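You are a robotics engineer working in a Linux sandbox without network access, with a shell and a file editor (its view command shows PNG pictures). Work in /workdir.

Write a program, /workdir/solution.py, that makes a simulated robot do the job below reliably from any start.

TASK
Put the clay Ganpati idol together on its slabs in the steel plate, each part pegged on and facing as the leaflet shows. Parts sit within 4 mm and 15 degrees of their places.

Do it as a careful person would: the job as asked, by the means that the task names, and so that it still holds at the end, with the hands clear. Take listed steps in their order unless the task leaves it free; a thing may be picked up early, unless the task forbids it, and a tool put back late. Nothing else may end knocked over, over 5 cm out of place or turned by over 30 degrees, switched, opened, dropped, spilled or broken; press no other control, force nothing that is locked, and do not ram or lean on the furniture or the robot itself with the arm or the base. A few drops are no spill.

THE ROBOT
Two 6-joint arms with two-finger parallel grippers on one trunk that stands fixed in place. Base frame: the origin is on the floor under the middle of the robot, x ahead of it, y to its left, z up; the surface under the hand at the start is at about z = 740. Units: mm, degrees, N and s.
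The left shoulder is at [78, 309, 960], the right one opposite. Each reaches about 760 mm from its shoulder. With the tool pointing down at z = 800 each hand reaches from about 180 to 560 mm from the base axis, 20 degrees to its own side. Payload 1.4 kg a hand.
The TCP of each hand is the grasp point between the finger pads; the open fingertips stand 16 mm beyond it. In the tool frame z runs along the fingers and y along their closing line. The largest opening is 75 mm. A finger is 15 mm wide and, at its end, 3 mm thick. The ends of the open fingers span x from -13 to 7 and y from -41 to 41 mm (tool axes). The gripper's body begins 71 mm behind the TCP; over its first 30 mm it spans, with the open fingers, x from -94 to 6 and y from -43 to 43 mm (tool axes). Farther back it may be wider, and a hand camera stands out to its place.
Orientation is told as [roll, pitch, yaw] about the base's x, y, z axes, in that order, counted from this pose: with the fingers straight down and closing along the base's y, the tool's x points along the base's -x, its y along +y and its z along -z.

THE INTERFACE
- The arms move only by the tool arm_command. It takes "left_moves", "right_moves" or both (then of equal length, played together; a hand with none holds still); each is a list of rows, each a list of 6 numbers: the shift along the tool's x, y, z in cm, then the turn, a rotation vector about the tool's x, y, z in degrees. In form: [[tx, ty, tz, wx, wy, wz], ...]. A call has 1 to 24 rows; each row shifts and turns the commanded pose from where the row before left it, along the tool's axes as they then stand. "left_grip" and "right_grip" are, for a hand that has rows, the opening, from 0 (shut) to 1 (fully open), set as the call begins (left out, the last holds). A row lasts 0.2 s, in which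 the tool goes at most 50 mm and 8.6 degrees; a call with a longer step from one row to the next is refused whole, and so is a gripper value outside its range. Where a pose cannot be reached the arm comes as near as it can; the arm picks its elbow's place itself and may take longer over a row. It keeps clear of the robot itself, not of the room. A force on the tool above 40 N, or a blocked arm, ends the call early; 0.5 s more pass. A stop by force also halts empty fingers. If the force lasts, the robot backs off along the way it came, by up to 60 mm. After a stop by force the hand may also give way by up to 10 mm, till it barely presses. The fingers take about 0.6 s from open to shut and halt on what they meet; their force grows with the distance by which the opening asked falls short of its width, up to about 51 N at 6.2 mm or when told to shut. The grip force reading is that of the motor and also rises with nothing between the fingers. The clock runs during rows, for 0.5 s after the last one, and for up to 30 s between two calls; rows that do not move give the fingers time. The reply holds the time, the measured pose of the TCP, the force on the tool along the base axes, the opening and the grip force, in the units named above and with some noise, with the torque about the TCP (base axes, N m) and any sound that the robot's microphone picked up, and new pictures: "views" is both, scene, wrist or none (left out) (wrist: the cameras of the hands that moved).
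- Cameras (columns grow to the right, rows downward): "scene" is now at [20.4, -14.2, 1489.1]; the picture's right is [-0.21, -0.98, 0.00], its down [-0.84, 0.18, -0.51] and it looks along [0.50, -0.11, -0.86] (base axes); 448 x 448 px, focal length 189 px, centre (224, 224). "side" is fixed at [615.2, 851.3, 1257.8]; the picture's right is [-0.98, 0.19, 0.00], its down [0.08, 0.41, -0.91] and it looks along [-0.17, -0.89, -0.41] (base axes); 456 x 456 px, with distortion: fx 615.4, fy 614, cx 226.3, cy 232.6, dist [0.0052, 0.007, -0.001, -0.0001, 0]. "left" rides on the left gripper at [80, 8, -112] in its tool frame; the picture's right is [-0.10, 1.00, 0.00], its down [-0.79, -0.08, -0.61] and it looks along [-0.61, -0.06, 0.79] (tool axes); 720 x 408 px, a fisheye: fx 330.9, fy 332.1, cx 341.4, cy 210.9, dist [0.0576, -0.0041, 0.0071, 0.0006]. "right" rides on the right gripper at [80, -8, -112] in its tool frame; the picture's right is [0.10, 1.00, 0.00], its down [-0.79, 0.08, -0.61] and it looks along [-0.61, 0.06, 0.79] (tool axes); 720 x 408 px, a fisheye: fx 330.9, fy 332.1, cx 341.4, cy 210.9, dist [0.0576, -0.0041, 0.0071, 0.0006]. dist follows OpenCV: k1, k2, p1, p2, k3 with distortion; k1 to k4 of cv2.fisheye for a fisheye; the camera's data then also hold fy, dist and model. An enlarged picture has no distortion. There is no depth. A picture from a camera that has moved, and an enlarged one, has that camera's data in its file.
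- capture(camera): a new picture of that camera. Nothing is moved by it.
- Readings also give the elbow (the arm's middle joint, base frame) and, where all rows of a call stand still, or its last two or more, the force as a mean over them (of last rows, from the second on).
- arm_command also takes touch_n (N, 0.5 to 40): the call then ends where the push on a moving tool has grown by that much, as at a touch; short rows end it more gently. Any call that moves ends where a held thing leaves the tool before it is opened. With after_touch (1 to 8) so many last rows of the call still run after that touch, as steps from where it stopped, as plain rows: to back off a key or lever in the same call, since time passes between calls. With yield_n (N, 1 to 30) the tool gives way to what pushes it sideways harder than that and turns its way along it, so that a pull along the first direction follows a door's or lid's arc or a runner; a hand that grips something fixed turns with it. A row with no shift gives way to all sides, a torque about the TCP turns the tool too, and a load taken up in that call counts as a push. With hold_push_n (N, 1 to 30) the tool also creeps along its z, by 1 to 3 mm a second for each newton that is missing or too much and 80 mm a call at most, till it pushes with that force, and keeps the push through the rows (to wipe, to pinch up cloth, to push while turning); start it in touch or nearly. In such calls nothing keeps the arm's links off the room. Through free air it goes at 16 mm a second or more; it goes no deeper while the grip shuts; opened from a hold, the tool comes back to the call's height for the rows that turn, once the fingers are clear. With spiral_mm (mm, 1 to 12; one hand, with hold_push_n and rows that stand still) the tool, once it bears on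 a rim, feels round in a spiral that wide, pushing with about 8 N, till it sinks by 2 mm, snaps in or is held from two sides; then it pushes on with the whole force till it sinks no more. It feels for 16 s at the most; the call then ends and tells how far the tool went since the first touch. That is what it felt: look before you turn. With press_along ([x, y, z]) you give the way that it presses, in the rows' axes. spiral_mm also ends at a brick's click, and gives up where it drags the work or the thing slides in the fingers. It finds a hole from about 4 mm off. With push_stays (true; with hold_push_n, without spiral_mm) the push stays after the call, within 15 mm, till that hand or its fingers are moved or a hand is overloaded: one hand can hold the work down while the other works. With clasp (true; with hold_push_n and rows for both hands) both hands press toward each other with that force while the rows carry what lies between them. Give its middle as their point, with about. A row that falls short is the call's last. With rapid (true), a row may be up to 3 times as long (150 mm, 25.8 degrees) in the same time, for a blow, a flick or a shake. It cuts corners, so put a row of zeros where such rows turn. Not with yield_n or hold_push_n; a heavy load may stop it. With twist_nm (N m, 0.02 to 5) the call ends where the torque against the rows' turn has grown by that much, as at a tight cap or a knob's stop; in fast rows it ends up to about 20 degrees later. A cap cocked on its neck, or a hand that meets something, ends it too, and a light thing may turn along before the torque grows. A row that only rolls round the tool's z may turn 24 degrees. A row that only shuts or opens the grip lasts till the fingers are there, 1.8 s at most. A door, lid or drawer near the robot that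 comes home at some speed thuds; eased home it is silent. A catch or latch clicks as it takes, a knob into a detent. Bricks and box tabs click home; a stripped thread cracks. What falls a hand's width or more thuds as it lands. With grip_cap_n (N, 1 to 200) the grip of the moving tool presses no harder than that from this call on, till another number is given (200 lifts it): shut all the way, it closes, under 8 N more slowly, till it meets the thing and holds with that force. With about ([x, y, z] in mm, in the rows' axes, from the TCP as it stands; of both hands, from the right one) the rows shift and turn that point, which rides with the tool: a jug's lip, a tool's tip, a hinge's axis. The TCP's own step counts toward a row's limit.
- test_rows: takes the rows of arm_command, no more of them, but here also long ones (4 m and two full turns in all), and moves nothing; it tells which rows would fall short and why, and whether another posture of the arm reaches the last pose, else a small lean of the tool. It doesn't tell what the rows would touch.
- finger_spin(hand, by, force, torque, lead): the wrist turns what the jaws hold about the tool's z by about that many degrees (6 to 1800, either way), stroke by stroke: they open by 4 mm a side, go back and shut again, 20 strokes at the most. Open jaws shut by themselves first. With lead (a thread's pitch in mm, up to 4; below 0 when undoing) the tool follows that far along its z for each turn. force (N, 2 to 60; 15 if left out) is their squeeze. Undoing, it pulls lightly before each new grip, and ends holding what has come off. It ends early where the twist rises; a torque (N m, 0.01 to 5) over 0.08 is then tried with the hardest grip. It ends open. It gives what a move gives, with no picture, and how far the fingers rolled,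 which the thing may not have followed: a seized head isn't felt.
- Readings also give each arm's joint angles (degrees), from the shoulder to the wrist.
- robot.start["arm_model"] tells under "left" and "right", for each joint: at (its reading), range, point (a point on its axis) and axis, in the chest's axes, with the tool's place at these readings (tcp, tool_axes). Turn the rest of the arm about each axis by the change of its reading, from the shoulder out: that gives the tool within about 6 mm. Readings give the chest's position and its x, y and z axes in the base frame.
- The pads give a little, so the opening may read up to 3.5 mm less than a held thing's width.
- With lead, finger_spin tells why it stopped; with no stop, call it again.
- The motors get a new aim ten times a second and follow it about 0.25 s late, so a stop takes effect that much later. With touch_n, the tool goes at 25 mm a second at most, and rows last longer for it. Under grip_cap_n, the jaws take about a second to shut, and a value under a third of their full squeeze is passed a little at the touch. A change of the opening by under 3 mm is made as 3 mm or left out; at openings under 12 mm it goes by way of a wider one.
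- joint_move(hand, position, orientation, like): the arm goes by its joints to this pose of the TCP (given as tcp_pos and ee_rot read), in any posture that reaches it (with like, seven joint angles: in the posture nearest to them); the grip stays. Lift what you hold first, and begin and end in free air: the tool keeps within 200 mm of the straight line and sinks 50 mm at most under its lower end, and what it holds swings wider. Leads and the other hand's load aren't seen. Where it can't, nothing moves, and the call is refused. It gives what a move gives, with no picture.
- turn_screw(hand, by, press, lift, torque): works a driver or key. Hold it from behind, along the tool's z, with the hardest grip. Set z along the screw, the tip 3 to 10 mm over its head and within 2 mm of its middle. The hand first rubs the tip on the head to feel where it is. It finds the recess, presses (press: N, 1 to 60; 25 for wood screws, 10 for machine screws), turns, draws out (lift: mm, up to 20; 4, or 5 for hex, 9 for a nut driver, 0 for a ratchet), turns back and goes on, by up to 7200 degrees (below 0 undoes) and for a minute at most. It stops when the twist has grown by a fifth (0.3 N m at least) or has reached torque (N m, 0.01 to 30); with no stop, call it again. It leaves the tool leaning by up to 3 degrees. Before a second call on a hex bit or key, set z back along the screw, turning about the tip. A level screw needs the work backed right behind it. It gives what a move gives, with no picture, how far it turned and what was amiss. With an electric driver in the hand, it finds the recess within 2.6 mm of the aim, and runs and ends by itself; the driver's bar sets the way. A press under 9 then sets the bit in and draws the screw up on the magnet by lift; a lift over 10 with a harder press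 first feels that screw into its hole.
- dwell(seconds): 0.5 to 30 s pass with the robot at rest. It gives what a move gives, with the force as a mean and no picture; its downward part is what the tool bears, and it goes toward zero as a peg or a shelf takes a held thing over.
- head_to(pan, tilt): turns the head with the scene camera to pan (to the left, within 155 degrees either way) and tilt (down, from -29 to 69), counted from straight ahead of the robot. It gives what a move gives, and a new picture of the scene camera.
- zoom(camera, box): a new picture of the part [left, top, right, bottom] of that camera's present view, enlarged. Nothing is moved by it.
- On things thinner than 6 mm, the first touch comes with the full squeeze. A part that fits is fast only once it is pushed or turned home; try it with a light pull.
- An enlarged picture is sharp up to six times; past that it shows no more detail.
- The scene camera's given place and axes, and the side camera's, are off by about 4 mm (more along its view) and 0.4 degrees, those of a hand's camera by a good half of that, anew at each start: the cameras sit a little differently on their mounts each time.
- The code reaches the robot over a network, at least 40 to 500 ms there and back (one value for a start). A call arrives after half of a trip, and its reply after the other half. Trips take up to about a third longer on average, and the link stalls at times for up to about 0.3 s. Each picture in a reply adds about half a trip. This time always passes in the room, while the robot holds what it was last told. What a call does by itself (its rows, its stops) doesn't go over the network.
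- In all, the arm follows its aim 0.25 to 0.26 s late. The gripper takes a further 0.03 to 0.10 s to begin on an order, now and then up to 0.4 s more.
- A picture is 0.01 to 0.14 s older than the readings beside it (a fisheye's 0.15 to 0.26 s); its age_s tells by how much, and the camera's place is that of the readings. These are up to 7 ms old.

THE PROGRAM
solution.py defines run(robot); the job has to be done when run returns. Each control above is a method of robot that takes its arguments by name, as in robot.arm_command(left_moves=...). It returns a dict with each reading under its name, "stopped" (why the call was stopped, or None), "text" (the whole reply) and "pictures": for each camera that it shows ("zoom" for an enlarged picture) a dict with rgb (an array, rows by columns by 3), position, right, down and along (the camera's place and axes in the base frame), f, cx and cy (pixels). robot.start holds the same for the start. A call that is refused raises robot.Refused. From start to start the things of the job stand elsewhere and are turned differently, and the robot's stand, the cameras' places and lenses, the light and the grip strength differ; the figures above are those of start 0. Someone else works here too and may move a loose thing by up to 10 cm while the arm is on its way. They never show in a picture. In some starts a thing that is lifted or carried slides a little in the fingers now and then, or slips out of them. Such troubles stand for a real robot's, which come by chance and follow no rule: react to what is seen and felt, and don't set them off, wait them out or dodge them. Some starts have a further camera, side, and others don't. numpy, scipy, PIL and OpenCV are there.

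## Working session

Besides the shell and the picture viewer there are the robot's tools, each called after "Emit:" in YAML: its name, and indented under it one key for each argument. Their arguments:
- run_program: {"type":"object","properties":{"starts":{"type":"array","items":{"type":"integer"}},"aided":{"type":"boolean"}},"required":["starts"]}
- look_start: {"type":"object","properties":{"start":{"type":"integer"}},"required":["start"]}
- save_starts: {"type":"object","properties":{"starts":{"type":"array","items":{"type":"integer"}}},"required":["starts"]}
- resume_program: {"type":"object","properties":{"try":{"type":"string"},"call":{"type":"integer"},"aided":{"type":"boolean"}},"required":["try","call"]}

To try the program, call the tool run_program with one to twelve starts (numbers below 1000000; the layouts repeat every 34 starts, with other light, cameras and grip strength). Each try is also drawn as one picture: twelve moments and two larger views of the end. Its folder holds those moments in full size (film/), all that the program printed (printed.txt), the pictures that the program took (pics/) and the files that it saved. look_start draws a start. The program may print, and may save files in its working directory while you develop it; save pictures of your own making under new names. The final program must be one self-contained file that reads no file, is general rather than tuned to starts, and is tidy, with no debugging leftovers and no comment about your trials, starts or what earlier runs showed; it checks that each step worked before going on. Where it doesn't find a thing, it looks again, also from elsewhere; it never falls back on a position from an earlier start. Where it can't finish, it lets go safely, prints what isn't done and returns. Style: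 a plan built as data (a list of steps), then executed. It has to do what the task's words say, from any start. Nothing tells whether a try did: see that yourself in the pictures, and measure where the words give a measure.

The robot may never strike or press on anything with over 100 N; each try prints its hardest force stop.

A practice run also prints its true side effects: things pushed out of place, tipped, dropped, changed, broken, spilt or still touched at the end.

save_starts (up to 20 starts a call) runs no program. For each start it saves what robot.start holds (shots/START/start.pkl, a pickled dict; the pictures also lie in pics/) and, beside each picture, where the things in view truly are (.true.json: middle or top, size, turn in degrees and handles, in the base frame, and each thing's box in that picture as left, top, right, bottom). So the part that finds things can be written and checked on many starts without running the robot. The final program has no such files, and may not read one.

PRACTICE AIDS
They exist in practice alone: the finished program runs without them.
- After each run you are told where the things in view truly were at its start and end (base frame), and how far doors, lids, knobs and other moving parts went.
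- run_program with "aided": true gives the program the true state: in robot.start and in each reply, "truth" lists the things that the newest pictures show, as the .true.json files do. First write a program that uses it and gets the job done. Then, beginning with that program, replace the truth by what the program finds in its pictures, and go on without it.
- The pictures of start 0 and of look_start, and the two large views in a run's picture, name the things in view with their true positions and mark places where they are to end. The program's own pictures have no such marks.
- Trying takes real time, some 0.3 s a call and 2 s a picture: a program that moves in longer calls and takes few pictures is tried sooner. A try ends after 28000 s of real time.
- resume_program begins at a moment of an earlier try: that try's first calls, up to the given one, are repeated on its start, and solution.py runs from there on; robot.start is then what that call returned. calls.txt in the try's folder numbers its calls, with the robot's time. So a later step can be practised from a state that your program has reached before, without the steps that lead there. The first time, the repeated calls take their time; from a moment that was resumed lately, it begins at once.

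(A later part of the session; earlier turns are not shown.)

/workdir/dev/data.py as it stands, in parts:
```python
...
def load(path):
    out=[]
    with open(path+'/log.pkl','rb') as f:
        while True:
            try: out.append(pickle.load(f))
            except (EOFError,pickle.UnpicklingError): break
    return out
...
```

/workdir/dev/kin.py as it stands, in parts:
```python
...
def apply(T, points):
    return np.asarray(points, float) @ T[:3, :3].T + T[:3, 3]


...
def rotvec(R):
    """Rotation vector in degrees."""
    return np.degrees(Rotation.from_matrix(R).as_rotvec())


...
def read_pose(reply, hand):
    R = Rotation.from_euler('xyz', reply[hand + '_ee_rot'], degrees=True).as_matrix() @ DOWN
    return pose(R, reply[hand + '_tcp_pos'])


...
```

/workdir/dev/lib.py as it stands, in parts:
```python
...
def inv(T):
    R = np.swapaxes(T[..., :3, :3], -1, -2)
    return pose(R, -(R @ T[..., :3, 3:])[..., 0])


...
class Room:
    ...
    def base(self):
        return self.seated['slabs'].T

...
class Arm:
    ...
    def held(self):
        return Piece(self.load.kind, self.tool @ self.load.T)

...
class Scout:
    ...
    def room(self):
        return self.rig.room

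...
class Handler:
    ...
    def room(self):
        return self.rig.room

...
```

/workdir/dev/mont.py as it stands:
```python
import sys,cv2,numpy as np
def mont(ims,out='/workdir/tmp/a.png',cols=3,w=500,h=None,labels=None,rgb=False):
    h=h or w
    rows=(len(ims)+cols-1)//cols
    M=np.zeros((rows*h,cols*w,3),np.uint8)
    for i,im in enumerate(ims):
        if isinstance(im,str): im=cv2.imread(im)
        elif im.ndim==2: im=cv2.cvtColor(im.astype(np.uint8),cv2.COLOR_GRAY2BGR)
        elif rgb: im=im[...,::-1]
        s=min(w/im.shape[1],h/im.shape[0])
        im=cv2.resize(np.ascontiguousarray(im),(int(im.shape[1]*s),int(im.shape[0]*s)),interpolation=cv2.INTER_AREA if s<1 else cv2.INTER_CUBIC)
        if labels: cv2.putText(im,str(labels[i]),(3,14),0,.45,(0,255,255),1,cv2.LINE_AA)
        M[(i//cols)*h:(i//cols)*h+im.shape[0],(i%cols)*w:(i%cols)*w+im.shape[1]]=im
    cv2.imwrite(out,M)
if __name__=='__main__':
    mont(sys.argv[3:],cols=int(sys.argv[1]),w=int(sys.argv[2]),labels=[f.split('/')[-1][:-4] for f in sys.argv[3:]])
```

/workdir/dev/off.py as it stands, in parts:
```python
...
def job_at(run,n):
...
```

```bash
cd /workdir; cat src/72_looking.py; cat mk.py; cat dev/devrun.py; cat dev/say.sh
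```

```text
# ======================================================================== finding out where things are

NEIGHBOURHOOD = 95.0


def is_gone(share, length):
    """Whether so little of an outline is borne out that the thing can't be there."""
    return share < 0.3 and length > 40


class Scout:
    """Keeps the room up to date with the cameras."""

    def __init__(self, rig):
        self.rig, self.robot, self.scene_error, self.inspected = rig, rig.robot, np.eye(4), []

    @property
    def room(self):
        return self.rig.room

    def overview(self, pan=-10, tilt=58):
        """The table as the scene camera shows it with the empty arms out of the way."""
        for arm in self.rig.arms:
            self.rig.step_aside(arm)
        whole = View.of(self.robot.head_to(pan=pan, tilt=tilt)['pictures']['scene'])
        uv = whole.project([(x, y, TABLE) for x in range(180, 860, 20) for y in range(-760, 560, 20)])
        tiles, side = [], 75
        for top in np.arange(uv[:, 1].min(), uv[:, 1].max() - 12, 62):
            u = uv[(uv[:, 1] >= top) & (uv[:, 1] < top + side), 0]
            for left in np.linspace(u.min(), u.max() - side, int(np.ceil((np.ptp(u) - side) / 64)) + 1):
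                corner = np.clip([left, top], 0, len(whole.rgb) - side).astype(int)
                reply = self.robot.zoom(camera='scene', box=[*corner.tolist(), *(corner + side).tolist()])
                tiles.append(View.of(reply['pictures']['zoom']))
        plan = mosaic(tiles, whole, (150, -800), (930, 620))
        plan.T = self.scene_error @ plan.T
        return plan

    def locate_slabs(self):
        """An overview that shows the slabs, and their pose."""
        for pan, tilt in ((-10, 58), (-22, 52), (2, 62)):
            plan = self.overview(pan, tilt)
            base = find_base(plan)
            if base is not None:
                error = pose(p=(base[:3, 3] - plan.eye) * (TABLE - base[2, 3]) / (base[2, 3] - plan.eye[2]))
                return plan, base, error
        raise Trouble('the slabs are not to be seen')

    def survey(self):
        """Finds the slabs, the furniture and the parts roughly, from above."""
        plan, base, error = self.locate_slabs()
        self.scene_error, plan.T, base = error @ self.scene_error, error @ plan.T, error @ base
        self.rig.room, self.rig.doubt = Room(base, *find_furniture(plan, base)), 18
        self.guess(plan, False)

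    def guess(self, plan, in_plate):
        """Puts what an overview shows in the place of earlier guesses, as far as it explains the clay there."""
        def shows(piece, known):
            region = silhouette(piece, plan)
            return not region.any() or unexplained(plan, known)[region].mean() > 0.3

        room, earlier = self.room, self.room.loose
        room.loose = [piece for piece in earlier if piece.sure and shows(piece, [])]
        room.loose += recognise(plan, self.missing(), room.pieces(), room.levels,
                                lambda at: room.on_table(at) and (in_plate or not room.in_plate(at)))
        room.loose += [piece for piece in earlier if piece not in room.loose and shows(piece, room.pieces())]
        keep('plan', plan, room)  # dev

    def missing(self):
        """The kinds of the parts that are neither seated, nor held, nor surely found."""
        kinds = [step.kind for step in PLAN if step.name not in self.room.seated]
        for piece in [arm.load for arm in self.rig.arms if arm.load] + [piece for piece in self.room.loose if piece.sure]:
            if piece.kind in kinds:
                kinds.remove(piece.kind)
        return kinds

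    def calibrate(self):
        """Learns the arms' errors from the pegs of the bare slabs, seen in many postures."""
        rig, base, sightings = self.rig, self.room.base, []
        for arm in rig.arms:
            visited, seen = [arm.q], 0
            while seen < 10 and len(visited) < 20:
                rig.visit(arm, rig.vantages(arm, apply(base, BASE_PEGS), (200, 400), (25, 88),
                                            lambda ways, q: -cdist(q, visited).min(1) / 20))
                visited.append(arm.q)
                view = arm.look(base[:3, 3] + 25 * Z, 130)
                match = match_base_pegs(view, base, 50)
                if match:
                    sightings.append(Sighting(view, arm.posture, *match))
                    seen += 1
            rig.step_aside(arm)
        models = {arm.hand: arm.model for arm in rig.arms}
        misses = calibrate(sightings, models, base)[1] if sightings else []
        sightings = [sighting for sighting, miss in zip(sightings, misses) if miss < 2.5]
        if min(sum(sighting.view.hand == hand for sighting in sightings) for hand in HANDS) < 5:
            raise Trouble('the pegs on the slabs do not show well enough')
        found, misses = calibrate(sightings, models, base)
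        log('calibrated', misses, (found - base)[:3, 3])  # dev
        self.room.move(found @ inv(base))
        self.scene_error, rig.doubt = found @ inv(base) @ self.scene_error, 0

    def take_vantage(self, arm, centre, pieces, earlier, ranges=(220, 340), elevations=(20, 85)):
        """Brings a camera to see a place or the pieces there from another side than earlier pictures did."""
        def dislike(ways, _):
            return 8 * np.maximum(ways @ sides.T - 0.4, 0).max(1, initial=0) + 3 * (ways[:, 2] - 0.75) ** 2

        sides = np.reshape([unit(view.eye - centre) for view in earlier], (-1, 3))
        points = centre + 15 * np.r_[bearing(np.arange(0, 360, 90), 0), [Z]]
        if norm((arm.other.tool[:3, 3] - centre)[:2]) < 260:
            self.rig.step_aside(arm.other)
        self.rig.visit(arm, self.rig.vantages(arm, points, ranges, elevations, dislike, pieces))

    def inspect(self, centre, pieces=()):
        """Looks at a place closely and brings the loose parts there up to date; gives those, and the pictures."""
        def near(at, radius=0.0):
            return (norm((at - centre)[:2]) < NEIGHBOURHOOD + 0.3 * radius and room.on_table(at)
                    and all(view.shows(view.project(at), 0.5 * radius * view.scale(at)) for view in views))

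        arm = min((arm for arm in self.rig.arms if not arm.load), key=lambda arm: norm(centre - SHOULDER[arm.hand]))
        room, views = self.room, []
        for _ in range(2):
            self.take_vantage(arm, centre, pieces, views)
            views.append(arm.look(centre, 135))
        if room.in_plate(centre):
            self.fit_idol([view.facing(centre, 135, 2) for view in views], centre, 8)
        expected = [piece for piece in room.loose if piece in pieces or near(piece.centre, piece.radius)]
        found = [piece for piece in sorted(expected, key=lambda piece: -piece.share) if self.confirm(piece, views)]
        unseated = [step.kind for step in PLAN if step.name not in room.seated]
        for view in views:
            for piece in recognise(view.facing(centre, 135, 1.6), unseated, room.pieces(), room.levels, near):
                expected.append(piece)
                room.loose.append(piece)
                if self.confirm(piece, views):
                    found.append(piece)
                    alike = [other for other in room.loose if other.sure and other.kind is piece.kind]
                    for other in alike if len(alike) > unseated.count(piece.kind) else []:
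                        other.sure = other in found
        for piece in expected:
            if piece not in found and not self.is_bare(piece, views):
                room.loose.append(piece)
        self.inspected.append(centre)
        return found, views

    def is_bare(self, piece, views):
        """Whether pictures show a piece's place, and no clay there but that of other parts."""
        known, clay = self.room.pieces(), []
        for view in close_ups(piece, views):
            points, normals = piece.rim(view.eye, [*known, *view.hidden_by], 2, view)
            if len(points):
                clay += list(sample(unexplained(view, known), view.project(points - 3 * normals)[None])[0])
        under_others = any(other.distance(piece.centre[None])[0] < 5 for other in known)
        return np.mean(clay) < 0.2 if len(clay) > piece.radius else under_others

    def confirm(self, piece, views):
        """Makes sure of a loose piece from close pictures, or strikes it off."""
        known = self.room.pieces(piece)
        seen = tested([piece], close_ups(piece, views), known)[0] if piece.sure else piece
        if not piece.sure or seen.share < piece.share - 0.12:
            seen = identify(piece, views, known, self.room.levels)
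        log('seen', piece.kind.shape.__name__, piece.sure, round(seen.share, 2), seen.centre - piece.centre)  # dev
        keep('confirm', seen, views, known)  # dev
        piece.sure = seen.share > 0.62
        if piece.sure:
            piece.T, piece.share = seen.T, seen.share
        else:
            self.room.loose.remove(piece)
        return piece.sure

    def find(self, kind, seat):
        """The loose part of a kind that lies nearest to a seat, as close pictures have just shown it, and those."""
        looked = []
        for search in (list, self.look_over, lambda: self.unseen_places(looked[:1])):
            places, before = search(), len(looked)
            while True:
                likely = sorted((piece for piece in self.room.loose if piece.kind is kind
                                 and all(norm(piece.centre - centre) > 25 for centre in looked[before:])),
                                key=lambda piece: norm(piece.centre - seat) - 300 * piece.sure)[:1]
                if not likely and not places:
                    break
                centre = likely[0].centre if likely else places.pop(0)
                looked += [centre] * len(likely)
                with contextlib.suppress(OutOfReach):
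                    found, views = self.inspect(centre, likely)
                    for piece in found:
                        if piece.kind is kind and (piece in likely or norm(piece.centre - centre) < 25):
                            return piece, views
        raise Lost('it is nowhere to be seen')

    def look_over(self):
        """Renews the guesses from a new overview; gives their places."""
        self.guess(self.overview(), True)
        return [piece.centre for piece in sorted(self.room.loose, key=lambda piece: piece.share) if not piece.sure]

    def unseen_places(self, last_seen):
        """Places all over the table: first those round where a part was last seen, or else on the boards."""
        room = self.room
        places = np.array([(room.base[0, 3] + ahead, y, BOARD)
                           for ahead in range(-190, 280, 115) for y in range(-690, 500, 115)])
        places = places[room.on_table(places)]
        if last_seen:
            return list(places[np.argsort(norm(places - last_seen[0]))])
        ranks = np.min([np.maximum(board.distance(places), 0) for board in room.levels], 0)
        ranks += 300 * room.in_plate(places) + 300 * (cdist(places, [*self.inspected, Z]).min(1) < 50)
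        return list(places[np.argsort(ranks)])

    def fit_idol(self, views, pivot, reach, doubted=(), holder=None, swing=4.0):
        """Fits the seated parts and a holder's load to pictures, in the first one's reckoning; gives their shares."""
        room, idol = self.room, loosely(np.eye(4), pivot, (0.4, 0.4, 0.7), reach / 3)
        things = {}
        for name, piece in room.seated.items():
            play = (0, 0) if name == 'slabs' else ((2, 2, 6), 1.2) if name in doubted else ((0.8, 0.8, 2), 0.4)
            things[name] = piece.solid, (*idol, *loosely(piece.T, apply(piece.T, piece.kind.hole), *play))
        if holder:
            things['load'] = holder.load.solid, (holder.tool, *loosely(holder.load.T, PINCH, (2, swing, 2), (2, 1, 2)))
        shots = [Shot(view, () if view is views[0] else loosely(view.T, pivot, 0.4, reach / 2), things, room.loose)
                 for view in views]
        for shot in shots if reach > 4 else []:
            slide([shot], shot.camera[1] if shot is not shots[0] else idol[1], reach)
        fit(shots, (3, 2.5, 2, 1.3, 0.9, 0.9))
        log('fitted', 'idol', idol[1].x, 'cam', *(shot.camera[1].x[3:] for shot in shots[1:]),  # dev
            *((name, things[name][1][-2].x) for name in (['load'] if holder else [*doubted][-1:])))  # dev
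        keep('observe', shots)  # dev
        for name, piece in room.seated.items():
            piece.T = end_of(things[name][1])
        if holder:
            holder.load.T = inv(holder.tool) @ end_of(things['load'][1])
        return {name: agreement(shots, name) for name in things}

    def review(self, doubted, may_have_moved=True):
        """Looks at the idol from several sides; gives the shares of its parts."""
        room = self.room
        centre, views = apply(room.base, (0, 0, 60)), []
        for arm in self.rig.arms:
            for _ in range(0 if arm.load else 3 if arm.other.load else 2):
                self.take_vantage(arm, centre, list(room.seated.values()), views, (260, 380), (12, 60))
                views.append(arm.look(centre, 135, 2))
        shares = self.fit_idol(views, centre, 8, doubted)
        if may_have_moved and shares['slabs'][0] < 0.35:
            _, base, error = self.locate_slabs()
            room.move_idol(error @ base)
            return self.review(doubted, False)
        for name in doubted:
            if shares[name][0] < 0.5 and room.seated[name].kind not in (SLABS, TRUNK):
                shares[name] = max(shares[name][0], self.seek_turned(room.seated[name], views)), shares[name][1]
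        room.level()
        return shares

    def seek_turned(self, piece, views):
        """Gives the share of a seated part that has turned on its peg, and its pose then; or else 0."""
        foot, yaws = apply(piece.T, piece.kind.hole), np.arange(0, 360 / piece.kind.alike, 24)
        best = tested([Piece(piece.kind, turned(piece.T, yaw * Z, foot)) for yaw in yaws], close_ups(piece, views),
                      self.room.pieces(piece))[0]
        log('turned', round(best.share, 2), rotvec((best.T @ inv(piece.T))[:3, :3]))  # dev
        if best.share < 0.65:
            return 0.0
        piece.T = best.T
        return best.share
"""python mk.py [steps] [folder call]: builds a development solution.py with a frozen copy of the library."""
import sys,os,shutil,time
os.system('python /workdir/build.py'); name='lib_%d'%(time.time()%1e6); os.makedirs('/workdir/dev/frozen',exist_ok=True); shutil.copy('/workdir/dev/lib.py',f'/workdir/dev/frozen/{name}.py')
steps=int(sys.argv[1]) if len(sys.argv)>1 else 99; state=('/workdir/'+sys.argv[2],int(sys.argv[3])) if len(sys.argv)>3 else None
open('/workdir/solution.py','w').write(f"import sys; sys.path[:0]=['/workdir/dev','/workdir/dev/frozen']\nimport {name} as L, devrun\ndef run(robot): devrun.main(robot,L,{steps},{state},{os.environ.get('ONLY') and os.environ['ONLY'].split(',')})\n")
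"""Development wrapper: logs calls, keeps pictures of the fits, saves and restores the job's state."""
import sys,os,pickle,time,traceback; sys.path.insert(0,'/workdir/dev')
import numpy as np, cv2
np.set_printoptions(precision=1,suppress=True,linewidth=220)
def kname(L,solid):
    for n in 'SLABS BOLSTER BELLY RIGHT_LEG LEFT_LEG CHEST BLESSING_ARM OPEN_ARM HEAD TRUNK EAR CROWN MOUSE MODAK HALO FINGER WRIST'.split():
        if getattr(L,n).__dict__.get('solid') is solid: return n
def pv(L,v): return dict(jpg=cv2.imencode('.jpg',v.rgb,[cv2.IMWRITE_JPEG_QUALITY,96,cv2.IMWRITE_JPEG_SAMPLING_FACTOR,cv2.IMWRITE_JPEG_SAMPLING_FACTOR_444])[1],T=v.T,f=v.f,c=v.c,hand=v.hand,hidden=[(kname(L,b.solid),b.T) for b in v.hidden_by])
def pp(L,p): return p and (kname(L,p.solid),p.T,p.share,p.sure)
def up(L,t):
    if t is None: return None
    p=L.Piece(getattr(L,t[0]),t[1],t[2]); p.sure=t[3]; return p
def dump(L,job):
    r=job.room
    return dict(boards=[(b.T,b.half) for b in r.boards],furniture=[(b.T,b.half) for b in r.furniture],loose=[pp(L,p) for p in r.loose],seated={n:pp(L,p) for n,p in r.seated.items()},
        planner=job.planner and (job.planner.step.name,job.planner.lying,[]),arms=[dict(errors=a.model.errors,mount=a.model.nominal_mount,lens=(a.lens.f,a.lens.c,a.lens.fisheye),aim=a.aim,known=a.aim_known,load=pp(L,a.load),barred=a.barred,motors=a.motors,gap=a.gap) for a in job.rig.arms],
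        scene_error=job.scout.scene_error,inspected=list(job.scout.inspected))
def restore(L,job,d):
    r=L.Room(np.eye(4),[L.Box(*b) for b in d['boards']],[L.Box(*b) for b in d['furniture']]); r.loose=[up(L,t) for t in d['loose']]; r.seated={n:up(L,t) for n,t in d['seated'].items()}; job.rig.room=r
    for a,s in zip(job.rig.arms,d['arms']):
        a.model.nominal_mount=s['mount']; a.model.set(s['errors']); a.lens=L.View(np.zeros((408,720,3),np.uint8),np.eye(4),*s['lens']); a.aim,a.aim_known,a.load,a.barred,a.motors,a.gap=s['aim'],s['known'],up(L,s['load']),s['barred'],s['motors'],s['gap']
    if job.holder: job.holder.load.sure=True
    if job.holder and d.get('planner'): n,T,c=d['planner']; job.planner=L.Planner(job.rig.arms,r,L.STEPS[n],L.Piece(job.holder.load.kind,T),[])
    if any(b.half[0]==13 for b in r.furniture) or not any(b.half[0]==11 for b in r.furniture): r.furniture=[L.post_on(b) for b in r.boards if b.centre[1]>r.base[1,3]]+[b for b in r.furniture if b.half[0]!=13]
    r.furniture=[L.Box(L.shifted(b.T,-23*L.Z),b.half-[8,8,0]) if abs(b.T[2,3]-695)<6 else b for b in r.furniture]
    job.scout.scene_error,job.scout.inspected=d['scene_error'],d['inspected']
class Rec:
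    def __init__(s,robot,L):
        s.r=robot; s.L=L; s.start=robot.start; s.Refused=robot.Refused; s.n=0; s.troubles=0; s.cap=1e9; s.last=robot.start; s.f=open('log.pkl','ab'); s.rec('start',{},robot.start); L.DEV.say=s.say; L.DEV.keep=s.keep
    def put(s,e): pickle.dump(e,s.f); s.f.flush()
    def rec(s,name,args,r):
        e={k:v for k,v in r.items() if k!='pictures' and (k!='text' or r.get('stopped') or name=='test_rows' or 'sound' in v or 'reach' in v)}; e.update(_name=name,_args=args,_n=s.n,pictures={k:{**p,'rgb':None} for k,p in r.get('pictures',{}).items()}); s.put(e)
    def say(s,*a):
        s.troubles+=a[0]=='TROUBLE'
        with open('say.txt','a') as f: print(s.n,'t%.0f'%s.last.get('t',0),*(round(float(x),2) if isinstance(x,float) else x for x in a),file=f)
    def keep(s,what,*a):
        L=s.L; e=dict(_name=what,_n=s.n,t=s.last.get('t'))
        if what=='creep': e.update(v=a)
        elif what=='state': e.update(state=dump(L,a[0]),step=a[1].name); s.say('STATE',a[1].name,'cpu %.0f'%time.process_time())
        elif what=='plan': e.update(view=pv(L,a[0]),loose=[pp(L,p) for p in a[1].loose])
        elif what=='confirm': e.update(shots=[dict(view=pv(L,v),things={'p':pp(L,a[0])[:2]},blockers=[(kname(L,b.solid),b.T) for b in a[2]],matches={}) for v in L.close_ups(a[0],a[1])],share=a[0].share)
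        else: e.update(shots=[dict(view=pv(L,sh.view),T0=sh.picture.T,things={(n if isinstance(n,str) else 'p'):(kname(L,so),L.end_of(ch)) for n,(so,ch) in sh.things.items()},
             blockers=[(kname(L,b.solid),b.T) for b in sh.blockers if b not in sh.picture.hidden_by and hasattr(b,'solid')],matches={(n if isinstance(n,str) else 'p'):m for n,m in sh.matches.items()}) for sh in a[0]])
        s.put(e)
    def __getattr__(s,name):
        def f(**a):
            if s.last.get('t',0)>s.cap or os.path.exists('/workdir/KILL'): s.say('CAP'); raise SystemExit
            try: r=getattr(s.r,name)(**a)
            except s.Refused as e: s.say('REFUSED',name,str(e)[:200]); raise
            s.n+=1
            if 't' in r and 'left_tcp_pos' in r: s.last=r
            if r.get('stopped'): s.say('STOPPED',r['stopped'][:160])
            s.rec(name,a,r); return r
        return f
def main(robot,L,steps=99,state=None,only=None,cap=5200,troubles=14):
    r=Rec(robot,L)
    try:
        if state:
            folder,n=state; E=[]
            with open(folder+'/log.pkl','rb') as f:
                while not (E and E[-1]['_name']=='state' and E[-1]['_n']>=n): E.append(pickle.load(f))
            r.start={**robot.start,'pictures':pickle.load(open('/workdir/shots/0/start.pkl','rb'))['pictures']}
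            L.Job.prepare=lambda job:restore(L,job,E[-1]['state']) or True
        if only:
            def pick(job):
                s=next((s for s in L.PLAN if s.name in only and s.name not in job.room.seated and job.setbacks[s.name]<L.PATIENCE),None)
                if s is None: raise SystemExit
                return s
            L.Job.next_step=pick; cap,troubles=600+450*len(only),6
        go=L.Job.advance
        def limited(job,step):
            if len(job.room.seated)>steps or os.path.exists('/workdir/STOP') or r.troubles>=troubles: raise SystemExit
            go(job,step)
        L.Job.advance=limited; r.cap=r.start.get('t',0)+cap
        L.run(r)
    except SystemExit: pass
    except Exception: r.say(traceback.format_exc()); print(traceback.format_exc()[-600:])
    r.say('END cpu %.0f'%time.process_time())
#!/bin/bash
# say.sh run first last : lines of say.txt between two call numbers, without the fit details
awk -v a=$2 -v b=$3 '$1+0>=a && $1+0<=b' /workdir/runs/$1/say.txt | sed 's/np.float64(\([-0-9.inf]*\))/\1/g' | grep -v "${4:-fitted}" | cut -c1-150
```

```bash
cd /workdir; for s in 70 71 72 76 80 83; do echo "== $s"; bash dev/say.sh 021_start$s 250 9999 "seen \|AUDIT\|fitted\|shares\|STATE\|direct\|detours" | awk '/PICK halo/{f=1} f' | head -34; done
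```

```text
== 70
256 t369 PICK halo right 25 58
261 t384 sighted 0.83 [ 0.5  2.9 -0.5] [ 0.1 -0.   0.4]
270 t396 sighted 0.84 [-0.8 -0.1 -0.9] [ 0.3 -0.2  0.1]
282 t415 gripped 24.7 16.8 16.4 [-6.7 -2.5 -0.7]
290 t428 onward [(42.7, 'rest'), (17.7, 'rest')]
315 t465 put down -1.39
338 t498 PICK halo left 10 84
345 t512 sighted 0.77 [-1.7  1.9 -0.8] [0.1 0.1 0.5]
352 t521 sighted 0.83 [-0.3  1.1 -0.5] [ 0.  -0.1  0. ]
358 t532 gripped 10.2 8.7 25.3 [1.4 0.5 0.3]
370 t552 onward [(3.5, 'seat')]
430 t645 lowered -0.42
444 t660 END cpu 84
== 71
259 t401 PICK halo right 18 80
264 t418 sighted 0.83 [-0.3  1.1  0.6] [ 0.   0.1 -0.2]
272 t430 sighted 0.7 [-0.3 -0.5 -0.5] [-0.1  0.  -0.2]
279 t442 gripped 17.7 12.0 16.9 [-6.1 -1.4 -1.1]
285 t455 STOPPED stopped in row 6 (right hand): the held thing left the tool; the commanded pose is now the measured one
286 t457 TROUBLE halo the right arm stopped in row 6 (right hand): the held thing left the tool; the commanded pose is now the measured one
324 t521 PICK halo right 10 84
336 t545 sighted 0.8 [-0.7  0.8  0.3] [-0.1  0.2 -0.6]
344 t556 sighted 0.75 [-0.4 -0.3 -0.7] [ 0.1 -0.2 -0.3]
352 t570 gripped 10.2 8.8 21.4 [-0.1 -0.6 -2.5]
362 t588 onward [(47.6, 'rest')]
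376 t613 put down 11.33
381 t623 TROUBLE halo something lies where it was to rest
383 t625 onward [(47.6, 'rest')]
392 t638 put down 11.21
397 t648 TROUBLE halo something lies where it was to rest
399 t650 onward [(47.6, 'rest')]
407 t664 put down 11.58
413 t676 TROUBLE halo something lies where it was to rest
415 t678 onward [(47.6, 'rest')]
423 t691 put down 11.73
428 t701 TROUBLE halo something lies where it was to rest
430 t703 onward [(47.6, 'rest')]
437 t714 put down 11.9
442 t724 TROUBLE halo something lies where it was to rest
444 t726 END cpu 77
== 72
254 t366 PICK halo right 24 44
259 t382 sighted 0.89 [ 0.2  1.7 -0.1] [0.1 0.1 0.2]
267 t393 sighted 0.88 [-1.  -1.1 -0.3] [ 0.4 -0.1 -0.1]
274 t403 gripped 24.1 16.2 16.7 [-7.2 -1.6 -1.6]
281 t417 onward [(38.7, 'rest'), (24.0, 'rest'), (11.1, 'rest')]
301 t450 put down 1.4
316 t469 PICK halo right 10 0
322 t484 sighted 0.82 [-0.7  0.6  1.4] [-0.1 -0.1  0.1]
330 t494 sighted 0.8 [-0.2  0.1 -0.3] [-0.2 -0.2 -0.1]
336 t504 gripped 10.2 9.0 21.6 [-0.5 -1.2 -4.5]
345 t517 onward [(0.6, 'seat')]
406 t604 lowered -0.77
419 t618 END cpu 83
== 76
276 t395 PICK halo right 20 71
286 t417 sighted 0.83 [0.5 1.8 0.2] [0.1 0.3 0.2]
292 t425 sighted 0.83 [-0.7 -0.5 -0.8] [ 0.1 -0.1  0. ]
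299 t437 gripped 19.9 16.4 17.4 [-1.1 -1.1  0.2]
310 t455 onward [(43.9, 'rest'), (14.2, 'rest')]
332 t487 put down 5.11
353 t519 PICK halo left 10 72
360 t533 sighted 0.8 [ 0.3 -0.7 -1.4] [-0.4 -0.4  0.2]
368 t544 sighted 0.52 [-0.1  1.3 -1.1] [0.2 0.1 0.2]
375 t555 gripped 10.2 8.8 20.1 [ 1.3 -1.2  1.4]
384 t569 onward [(2.0, 'seat')]
435 t648 lowered -1.78
449 t664 END cpu 85
== 80
283 t478 PICK halo right 17 73
289 t496 sighted 0.82 [0.3 0.9 1. ] [ 0.  -0.4  0.2]
297 t509 sighted 0.71 [-0.8 -0.5 -0.7] [ 0.1 -0.   0.1]
303 t521 gripped 17.2 9.4 30.4 [-1.2  0.5 -2.1]
310 t536 onward [(43.0, 'rest'), (17.1, 'rest')]
327 t571 put down 2.78
352 t612 PICK halo left 10 84
359 t630 sighted 0.77 [-1.5  1.6 -1.3] [ 0.1 -0.2  0.6]
367 t643 sighted 0.55 [ 0.4 -0.  -0.4] [-0.  -0.1  0.2]
374 t657 gripped 10.2 8.8 24.8 [ 0.5 -0.1  1.4]
384 t676 onward [(3.4, 'seat')]
430 t755 lowered -0.37
443 t773 END cpu 86
== 83
281 t387 PICK halo right 27 55
289 t408 sighted 0.88 [-0.5  1.1  0.2] [0.3 0.3 0.3]
298 t420 sighted 0.86 [ 0.  -0.9 -0.5] [ 0.2 -0.1  0. ]
312 t441 gripped 27.1 20.5 16.6 [-5.6 -4.5  0.4]
319 t454 onward [(42.1, 'rest'), (12.6, 'rest'), (16.7, 'rest')]
341 t489 put down 0.74
362 t519 PICK halo left 10 60
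369 t532 sighted 0.77 [-0.6 -3.1  1. ] [-0.4 -0.3  0.3]
376 t541 sighted 0.59 [ 0.5  0.3 -1.7] [ 0.3 -0.  -0.2]
382 t552 gripped 10.2 8.7 39.5 [ 1.6 -1.4  0.2]
396 t578 onward [(1.5, 'seat')]
456 t668 lowered -1.29
469 t683 END cpu 86
```

```bash
cd /workdir; cat dev/show.py; cat dev/track.py | head -30; ls runs/021_start71; cat dev/off.py
```

```text
"""python dev/show.py run n1 n2 ...: draws the fits logged at those call numbers;  c a b: creep lines"""
import sys; sys.path.insert(0,'/workdir/dev')
from data import *
import lib
def body(t): return Body(getattr(lib,t[0]).solid,t[1])
def view_of(d):
    v=View(cv2.imdecode(d['jpg'],1),d['T'],d['f'],d['c']); v.hand=d['hand']; v.hidden_by=[body(t) for t in d['hidden']]; return v
def score(sh):
    for n in sh.rims:
        _,_,uv,d=sh.traced(n); m,s=nearest_edges(sh.picture,uv,d,.9); sh.matches[n]=1.5*np.array([(np.minimum(2*s,1)*np.exp(-(m/.9)**4)).sum(),len(uv)])
def shot_of(s):
    sh=Shot(view_of(s['view']),(),{n:(getattr(lib,k).solid,(T,)) for n,(k,T) in s['things'].items()},[body(t) for t in s['blockers']]); sh.trace(1.5); score(sh); return sh
def draw(sh,size=380):
    im=sh.picture.rgb.copy(); k=size/im.shape[1]; im=cv2.resize(im,(size,size),interpolation=cv2.INTER_AREA if k<1 else cv2.INTER_LINEAR)
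    for n in sh.rims:
        _,_,uv,d=sh.traced(n); m,s=nearest_edges(sh.picture,uv,d,.9)
        for p,a in zip(uv,(s>.2)&(abs(m)<.8)): cv2.circle(im,tuple((p*k*16-8).astype(int)),10,(0,255,0) if a else (255,0,0),-1,cv2.LINE_AA,4)
    return im
def sheet(ims,cols=4,out='/workdir/tmp/a.png'):
    cols=min(cols,len(ims)); ims=ims+[ims[0]*0]*(-len(ims)%cols); cv2.imwrite(out,np.concatenate([np.concatenate(ims[i:i+cols],1) for i in range(0,len(ims),cols)])[...,::-1])
if __name__=='__main__':
    L=load('/workdir/runs/'+sys.argv[1])
    if sys.argv[2]=='c':
        for e in L:
            if e['_name']=='creep' and int(sys.argv[3])<=e['_n']<=int(sys.argv[4]): l,a,p,f=e['v']; print(e['_n'],'%.1f'%l,a,'%.1f'%p,f)
    else:
        ims=[]
        for e in L:
            if 'shots' in e and str(e['_n']) in sys.argv[2:]:
                for s in e['shots'][-2:]: im=draw(shot_of(s)); cv2.putText(im,'%d %s'%(e['_n'],e['_name']),(4,14),0,.45,(255,255,0)); ims.append(im)
        sheet(ims)
"""track.py run a b name...: share and pose of seated parts in the observe shots"""
import sys; sys.path.insert(0,'/workdir/dev')
from show import *
np.set_printoptions(precision=1,suppress=True)
for e in load('/workdir/runs/'+sys.argv[1]):
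    if e['_name']=='observe' and int(sys.argv[2])<=e['_n']<=int(sys.argv[3]):
        S=[shot_of(s) for s in e['shots']]; B=e['shots'][0]['things']['slabs'][1]; o=''
        for n in sys.argv[4:]:
            if n in S[0].things:
                T=inv(B)@e['shots'][0]['things'][n][1]; o+=' | %s %.2f/%d %s %s'%(n[:9],*agreement(S,n),T[:3,3],rotvec(T[:3,:3]))
        print(e['_n'],o)
calls.txt
film.png
log.pkl
printed.txt
say.txt
solution.py
"""Offline: job_at(run, call) restores the job as it stood at the last STATE before a call."""
import sys; sys.path.insert(0,'/workdir/dev')
from data import *
import lib, devrun
class Fake:
    Refused=RuntimeError
    def __init__(s): s.start=pickle.load(open('/workdir/shots/0/start.pkl','rb'))
def job_at(run,n):
    last=None
    with open('/workdir/runs/%s/log.pkl'%run,'rb') as f:
        while True:
            try: e=pickle.load(f)
            except Exception: break
            if e['_n']>n: break
            if e['_name']=='state': last=e
    job=Job(Fake()); devrun.restore(lib,job,last['state']); return job,STEPS[last['step']]
lib.DEV.say=lambda *a:print(*a); lib.DEV.keep=lambda *a:None
```

```bash
cd /workdir; cat runs/021_start70/printed.txt | head -40; sed -n 275,292p runs/021_start70/calls.txt | cut -c1-260
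```

```text
275 404.2 s arm_command
276 405.6 s arm_command
277 406.9 s arm_command
278 408.1 s arm_command
279 409.4 s arm_command
280 410.6 s arm_command
281 413.6 s arm_command
282 414.6 s arm_command
283 415.7 s arm_command
284 419.0 s arm_command
285 420.4 s arm_command
286 421.9 s arm_command
287 424.4 s arm_command
288 426.2 s arm_command
289 427.3 s arm_command
290 428.3 s arm_command
291 428.7 s test_rows
292 430.6 s arm_command
```

View /workdir/runs/021_start70/film.png

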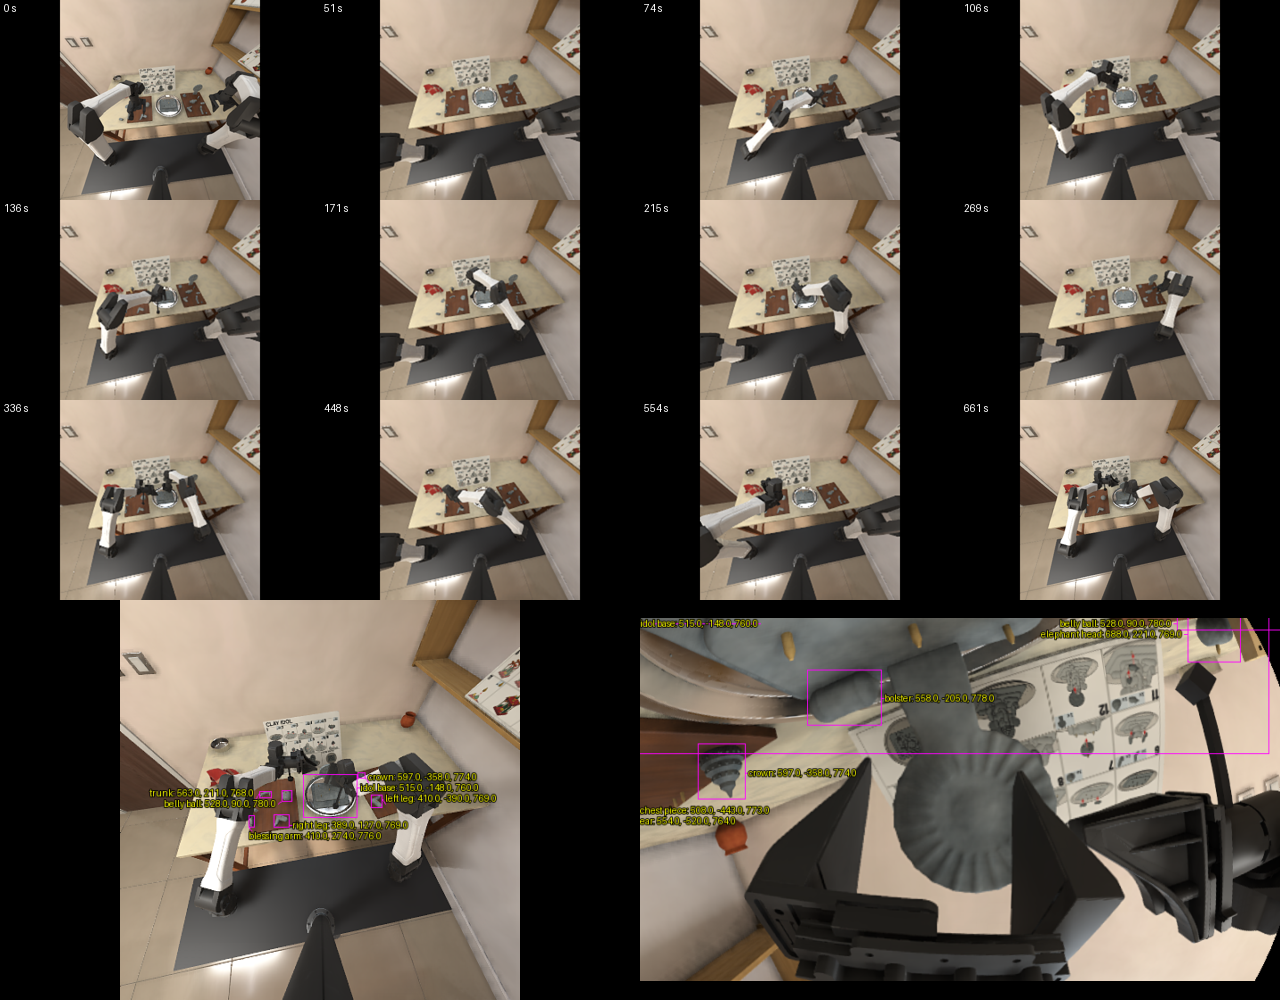

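```bash
cd /workdir; cat > tmp/hg.py <<'E'
import sys; sys.path.insert(0,'/workdir/dev')
from data import *
np.set_printoptions(precision=1,suppress=True,linewidth=200)
for run in sys.argv[1:]:
    L=load('/workdir/runs/'+run)
    sights=[e for e in L if e['_name']=='sight' and e['shots'][-1]['things']['p'][0]=='HALO']
    if len(sights)<2: continue
    n=sights[1]['_n']; H=sights[1]['shots'][-1]['things']['p'][1]; hand=sights[1]['shots'][-1]['view']['hand']
    print(run,hand,'halo',H[:3,3],rotvec(H[:3,:3]))
    calls=[e for e in L if e['_name']=='arm_command' and e['_n']>n]
    k=next(i for i,e in enumerate(calls) if e['_args'].get(hand+'_grip')==0)
    T0=read_pose(calls[k-1],hand); print('   tool z',T0[:3,2]*100,'y',T0[:3,1]*100,'tcp in halo',apply(inv(H),T0[:3,3]))
    for e in calls[k-1:k+8]:
        T=read_pose(e,hand); print('  ',e['_n'],e['_args'].get('grip_cap_n','  '),e[hand+'_finger_gap'],e[hand+'_finger_force'],(T-T0)[:3,3],rotvec((T@inv(T0))[:3,:3]),np.array(e[hand+'_ft_force']),e[hand+'_torque'])
E
python tmp/hg.py 021_start69 021_start70 021_start71 021_start72 021_start77 020_start36 020_start51
```

```text
021_start69 right halo [ 636.  -496.7  828.7] [ -0.3   0.5 -89.8]
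   tool z [ 18.5 -92.6 -32.9] y [97.9 14.7 13.8] tcp in halo [-12.    9.1   9.3]
   284    35.6 0.0 [0. 0. 0.] [0. 0. 0.] [ 1.   0.1 -0.4] [-0.03, 0.01, 0.01]
   285 20 15.7 17.1 [-5.1 -0.6 -0.1] [-0.2  1.9 -0.3] [-0.6  3.   1.8] [0.49, 0.49, -0.92]
   286    15.4 16.6 [-5.5 -0.6  0.1] [-0.3  2.1 -0.3] [-0.6  3.1  1.8] [0.48, 0.42, -0.86]
   287 48 8.7 44.2 [-8.6 -0.9  0.4] [-0.7  3.2 -0.5] [-1.3  0.3  0.9] [0.02, 0.18, -0.04]
   288    8.7 44.4 [-8.8 -0.3  1.3] [-0.7  3.3 -0.4] [ 0.7 -1.  -1.8] [0.03, -0.02, -0.05]
   289    8.7 44.6 [-8.6 -0.2  4.1] [-0.6  3.6 -0.4] [ 0.  -0.7 -2.5] [0.03, -0.02, -0.02]
   290    8.7 44.6 [-8.9 -0.6  5.2] [-0.6  3.5 -0.4] [ 2.1  0.3 -3.4] [0.01, -0.05, -0.02]
   291    8.7 44.4 [-9.1  0.2  8.4] [-0.7  3.6 -0.1] [ 0.7 -0.8 -2.6] [0.02, -0.04, 0.01]
   292    8.7 44.1 [-9.7 -0.5 11.8] [-0.5  3.6 -0.5] [-0.2 -0.3 -2.5] [0.01, -0.01, -0.01]
021_start70 right halo [ 636.6 -497.   830.3] [  0.4  -0.1 -89.9]
   tool z [ 25.4 -81.3 -52.4] y [96.7 19.7 16.3] tcp in halo [-7.7  2.8 20.4]
   280    36.9 0.1 [0. 0. 0.] [0. 0. 0.] [ 4.3  0.  -0.3] [0.02, 0.01, -0.03]
   281 20 17.4 15.1 [-5.4  0.3 -1.7] [ 0.2  1.3 -0.3] [-1.7  1.8 -0.9] [0.13, 0.45, -0.76]
   282    16.8 16.4 [-6.5  0.2 -1.3] [ 0.3  1.3 -0.6] [0.  2.1 1.8] [0.36, 0.33, -0.81]
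   283 48 9.3 44.2 [-10.7  -1.4  -1.6] [-0.3  2.6 -0.3] [-2.3  0.7 -0.1] [0.14, 0.33, -0.66]
   284    9.3 43.9 [-11.5  -1.8   0. ] [-0.3  2.7 -0.6] [ 2.9  1.1 -3.4] [0.08, 0.1, -0.62]
   285    9.0 43.3 [-11.7  -0.8  -0.6] [-0.2  2.7 -0.6] [ 1.3  0.4 -4.1] [0.03, 0.13, -0.61]
   286    9.0 43.0 [-12.5  -1.5  -0.5] [-0.   2.9 -0.6] [-2.2  0.5 -4.4] [0.09, 0.08, -0.58]
   287    9.0 42.4 [-13.1  -1.   -0.7] [-0.   2.4 -1.1] [ 1.3  1.3 -1.9] [0.1, 0.1, -0.57]
   288    8.7 40.6 [-10.7   2.9  40.1] [0.6 3.  0.3] [ 3.3 -0.7 -2.2] [0.07, 0.03, 0.03]
021_start71 right halo [ 635.5 -599.1  831.8] [ -1.    0.1 -90.4]
   tool z [ 14.8 -97.1 -19. ] y [98.9 14.1  4.7] tcp in halo [-7.8 14.1 37.8]
   277    29.9 0.1 [0. 0. 0.] [0. 0. 0.] [-0.9 -0.6  0.3] [0.03, -0.02, 0.01]
   278 20 12.2 18.8 [-5.1 -1.7  0.2] [-0.5  1.3 -0.9] [5.8 1.1 1.4] [0.51, 0.46, -0.97]
   279    12.0 16.9 [-6.  -1.2 -0.7] [-0.7  1.5 -1.3] [ 0.6  2.4 -0.1] [0.41, 0.24, -0.79]
   280 48 8.8 47.4 [-10.1  -2.6  -0.8] [-0.8  3.  -2.1] [-2.2  1.2  0. ] [0.13, 0.22, -0.46]
   281    8.8 47.2 [-11.8  -2.4   0.6] [-1.1  2.9 -2.8] [ 2.3  0.9 -2.9] [0.02, -0.01, -0.46]
   282    8.6 46.5 [-11.5  -2.5   0.8] [-0.9  3.2 -2.7] [ 1.3  0.5 -3.6] [0.04, -0.04, -0.53]
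   283    8.6 46.8 [-11.7  -2.    1.1] [-0.9  3.2 -2.6] [ 2.8  0.  -3.9] [0.07, -0.03, -0.49]
   284    8.6 46.5 [-11.8  -1.1   0.2] [-1.   3.1 -2.6] [ 1.1 -0.1 -2.7] [0.01, -0.02, -0.34]
   285    0.0 0.1 [-5.  -2.6 56.2] [-1.1  1.1 -1.5] [-0.2  0.5 -0.1] [0.01, -0.01, 0.0]
021_start72 right halo [ 551.  -605.   833.5] [ -0.3  -0.2 -90.5]
   tool z [ 20.9 -63.1 -74.7] y [97.4 20.6  9.8] tcp in halo [-3.4  9.2 24.1]
   272    35.7 0.1 [0. 0. 0.] [0. 0. 0.] [0.4 0.  0.3] [0.03, -0.02, 0.01]
   273 20 17.4 15.5 [-5.3 -2.1 -1.8] [ 0.   0.8 -1.6] [-0.2  2.   3.5] [0.45, 0.58, -0.82]
   274    16.2 16.7 [-7.6 -1.9 -1.7] [ 0.   1.4 -2.1] [-0.1  0.5  4.1] [0.47, 0.63, -0.91]
   275 48 8.7 49.8 [-12.2  -3.1  -1.5] [-0.4  2.5 -1.7] [-0.4  1.6  2.7] [0.02, 0.31, -0.44]
   276    8.7 49.5 [-13.4  -3.6  -0.5] [-0.5  2.7 -2.4] [-1.1  1.4 -3.3] [0.02, 0.0, -0.32]
   277    8.7 49.9 [-12.7  -1.9  -0.1] [-0.3  2.9 -2.3] [ 0.3  0.7 -5.1] [-0.05, 0.0, -0.24]
   278    8.7 50.0 [-13.7  -3.1   0.4] [-0.2  2.8 -2.4] [ 2.6 -1.3 -3.9] [-0.04, 0.05, -0.41]
   279    8.7 50.4 [-14.   -2.6  -0.6] [-0.1  2.7 -2.6] [-0.2  0.5 -1.2] [0.07, 0.07, -0.24]
   280    8.7 49.7 [-13.3   0.   38.1] [ 0.1  3.2 -1.8] [-0.9  0.7 -2.1] [0.03, 0.01, 0.0]
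021_start77 right halo [ 541.4 -483.4  831.5] [ -0.8  -0.3 -88.6]
   tool z [ 13.7  -7.2 -98.8] y [-98.9  -6.9 -13.2] tcp in halo [-8.4  5.4 46. ]
   267    26.6 0.1 [0. 0. 0.] [0. 0. 0.] [ 2.1 -0.2  0.1] [0.02, 0.02, -0.01]
   268 20 8.8 30.0 [-9.3  1.   0.9] [-0.1  2.  -0.5] [-2.   0.5 -0.5] [-0.03, 0.13, -0.08]
   269    8.8 29.9 [-9.3  1.   0.9] [-0.1  2.  -0.5] [-1.4  0.9  1.1] [-0.01, 0.16, -0.08]
   270 48 8.8 40.4 [-9.6  0.6  0.7] [-0.1  2.  -0.6] [-5.   1.8 -0.1] [-0.08, 0.06, -0.08]
   271    8.8 40.6 [-10.7  -1.4   4.1] [-0.1  2.3 -0.8] [-1.3  0.9 -2.7] [-0.05, 0.05, 0.0]
   272    8.8 41.2 [-10.2   1.1   5.1] [-0.1  2.2 -0.6] [-2.3  1.  -2.9] [0.04, -0.02, -0.02]
   273    8.8 41.0 [-10.4   1.2   7.7] [-0.1  2.2 -0.8] [-1.9  0.7 -2.8] [-0.02, -0.01, -0.04]
   274    8.8 40.9 [-11.1  -0.7  12.9] [-0.1  2.2 -0.8] [ 3.2 -0.6 -2.4] [0.0, -0.01, 0.0]
   275    8.8 41.0 [-10.1   2.6  14.5] [ 0.2  2.3 -0.3] [-2.3 -0.7 -4.1] [0.0, -0.02, 0.0]
020_start36 right halo [ 636.2 -498.9  832.4] [ -0.  -0. -90.]
   tool z [ 22.8 -74.5 -62.7] y [-97.3 -15.9 -16.4] tcp in halo [-5.9 -0.1 59. ]
   1723    29.9 0.1 [0. 0. 0.] [0. 0. 0.] [-1.4 -0.5  0.2] [0.0, -0.02, 0.01]
   1724 20 14.0 16.3 [-3.4  0.  -4.3] [ 0.   0.8 -0.4] [4.9 1.1 0.6] [0.32, 0.45, -0.85]
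   1725    14.0 16.5 [-3.3 -0.2 -5.2] [ 0.1  0.9 -0.5] [1.2 1.3 0.7] [0.32, 0.32, -0.69]
   1726    9.4 28.7 [-9.3 -0.3 -4.2] [ 0.   2.6 -0.9] [ 0.5  1.9 -1.2] [0.22, 0.29, -0.49]
   1727    9.4 28.3 [-9.6 -0.1 -4.7] [ 0.1  2.7 -0.9] [-4.9  1.5 -2.1] [0.13, 0.29, -0.54]
   1728    9.4 27.6 [-8.5  1.4 -3.4] [ 0.3  2.8 -0.5] [ 3.1  0.3 -2.6] [0.04, 0.33, -0.44]
   1729    9.4 27.6 [-10.2   1.3  -4.8] [ 0.4  2.6 -0.8] [ 0.6  0.3 -0.5] [0.18, 0.17, -0.41]
   1730    8.6 25.2 [-4.9  0.7 32.7] [ 0.9  1.8 -0. ] [-2.4  0.1 -2. ] [0.03, -0.06, 0.02]
   1731    8.6 25.2 [-5.   0.4 32.9] [ 0.9  1.7 -0. ] [ 1.5 -0.1 -2.1] [0.02, -0.02, -0.03]
020_start51 right halo [ 635.7 -497.1  829.2] [  0.1   0.2 -90.1]
   tool z [ 16.7 -95.2 -25.8] y [98.6 15.7  5.8] tcp in halo [-0.8 11.9  8.5]
   1797    31.9 0.1 [0. 0. 0.] [0. 0. 0.] [-0.1  0.3  0.3] [0.02, 0.02, 0.0]
   1798 20 9.1 22.2 [-2.  -1.7 -1.8] [-0.1  0.4 -0.8] [-0.3  1.2 -0.2] [0.01, -0.04, -0.29]
   1799    9.1 22.6 [-2.  -1.7 -1.8] [-0.1  0.4 -0.8] [-0.7  1.5  0.3] [0.06, -0.08, -0.35]
   1800    32.3 0.1 [-1.9 -0.8 -5.3] [ 0.2  0.7 -0.1] [0.3 0.1 0.4] [-0.04, 0.02, -0.03]
   1801    32.3 0.0 [-3.9  2.8 -6.7] [ 0.3  1.1 -0.1] [ 1.4 -0.7  0.4] [0.02, -0.04, 0.05]
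   1802    32.3 0.1 [-3.6  6.2 -5.5] [ 0.4  0.9 -0.1] [ 1.1 -0.4 -1.2] [0.03, 0.0, -0.01]
   1803    32.3 0.0 [-3.6  9.6 -4.2] [0.4 0.6 0.1] [ 1.  -0.1 -0.2] [0.02, -0.03, 0.02]
   1804    32.3 0.1 [-2.8 13.6 -1.2] [0.4 0.8 0.1] [-0.9 -1.3 -0.1] [0.05, -0.01, 0.02]
   1805    32.3 0.0 [-16.2  78.4  20.2] [0.2 0.4 0.1] [ 2.7  1.  -0.1] [0.04, -0.01, 0.02]
```

```bash
cd /workdir; cat > tmp/q1.py <<'E'
import sys; sys.path.insert(0,'/workdir/dev')
from off import *
np.set_printoptions(precision=1,suppress=True,linewidth=200)
job,step=job_at('021_start71',362)
for b in job.room.boards: print(b.T[:3,3],b.half,rotvec(b.T[:3,:3]))
print(job.room.base[:3,3])
a=job.holder; print(a.held.T)
L=load('/workdir/runs/021_start71')
for e in L:
    if e['_name']=='arm_command' and 362<=e['_n']<=377:
        T=read_pose(e,'right'); H=T@a.load.T; print(e['_n'],H[:3,3],H[:3,2]*100,e['right_ft_force'],e['right_torque'],e['right_finger_gap'])
E
python tmp/q1.py; python dev/show.py 021_start71 336 344
```

```text
[ 508.9 -546.4  652. ] [128.4 162.8 100. ] [-0.   0.  90.3]
[ 537.  -239.1  740. ]
[[   0.1    1.     0.   626.5]
 [  -1.     0.1    0.  -594. ]
 [   0.    -0.     1.   867.7]
 [   0.     0.     0.     1. ]]
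362 [ 637.2 -592.5  857.5] [ 7.4 -0.3 99.7] [-0.1, 0.5, -1.2] [0.02, -0.03, -0.01] 8.6
364 [ 630.9 -543.6  900.1] [10.5 -0.9 99.4] [-3.5, -0.5, -2.9] [-0.01, 0.0, 0.03] 8.6
366 [576.2 106.4 883.4] [10.2  4.1 99.4] [2.6, 1.8, -2.3] [-0.04, 0.06, -0.04] 8.6
368 [397.2 267.2 886. ] [ 3.6  6.5 99.7] [0.3, 1.2, -2.2] [-0.01, 0.06, -0.01] 8.6
370 [395.7 267.9 845.2] [ 3.3  5.5 99.8] [-0.1, 0.4, -1.4] [0.0, 0.02, 0.04] 8.6
371 [396.  268.1 845.7] [ 3.2  5.4 99.8] [0.2, -0.4, -1.6] [-0.02, 0.01, -0.03] 8.6
372 [396.9 268.1 815.6] [ 2.6  5.  99.8] [-0.4, -1.0, -0.9] [-0.02, 0.05, -0.01] 8.6
373 [396.5 270.2 815.5] [ 2.5  4.3 99.9] [-0.7, -0.9, -0.8] [-0.04, 0.01, 0.04] 8.6
374 [398.  270.9 814.9] [ 2.1  3.6 99.9] [-1.2, -1.0, 0.2] [-0.03, 0.07, -0.01] 8.6
375 [398.5 270.8 815.1] [ 1.9  3.3 99.9] [-0.8, 0.2, -0.8] [-0.04, 0.05, -0.01] 8.6
376 [397.7 271.3 815.5] [ 1.9  3.  99.9] [0.7, 1.8, -0.8] [0.0, 0.01, -0.01] 8.6
377 [397.2 270.8 815.8] [ 2.2  3.5 99.9] [0.4, 0.0, -2.3] [-0.01, -0.03, 0.0] 8.6
```

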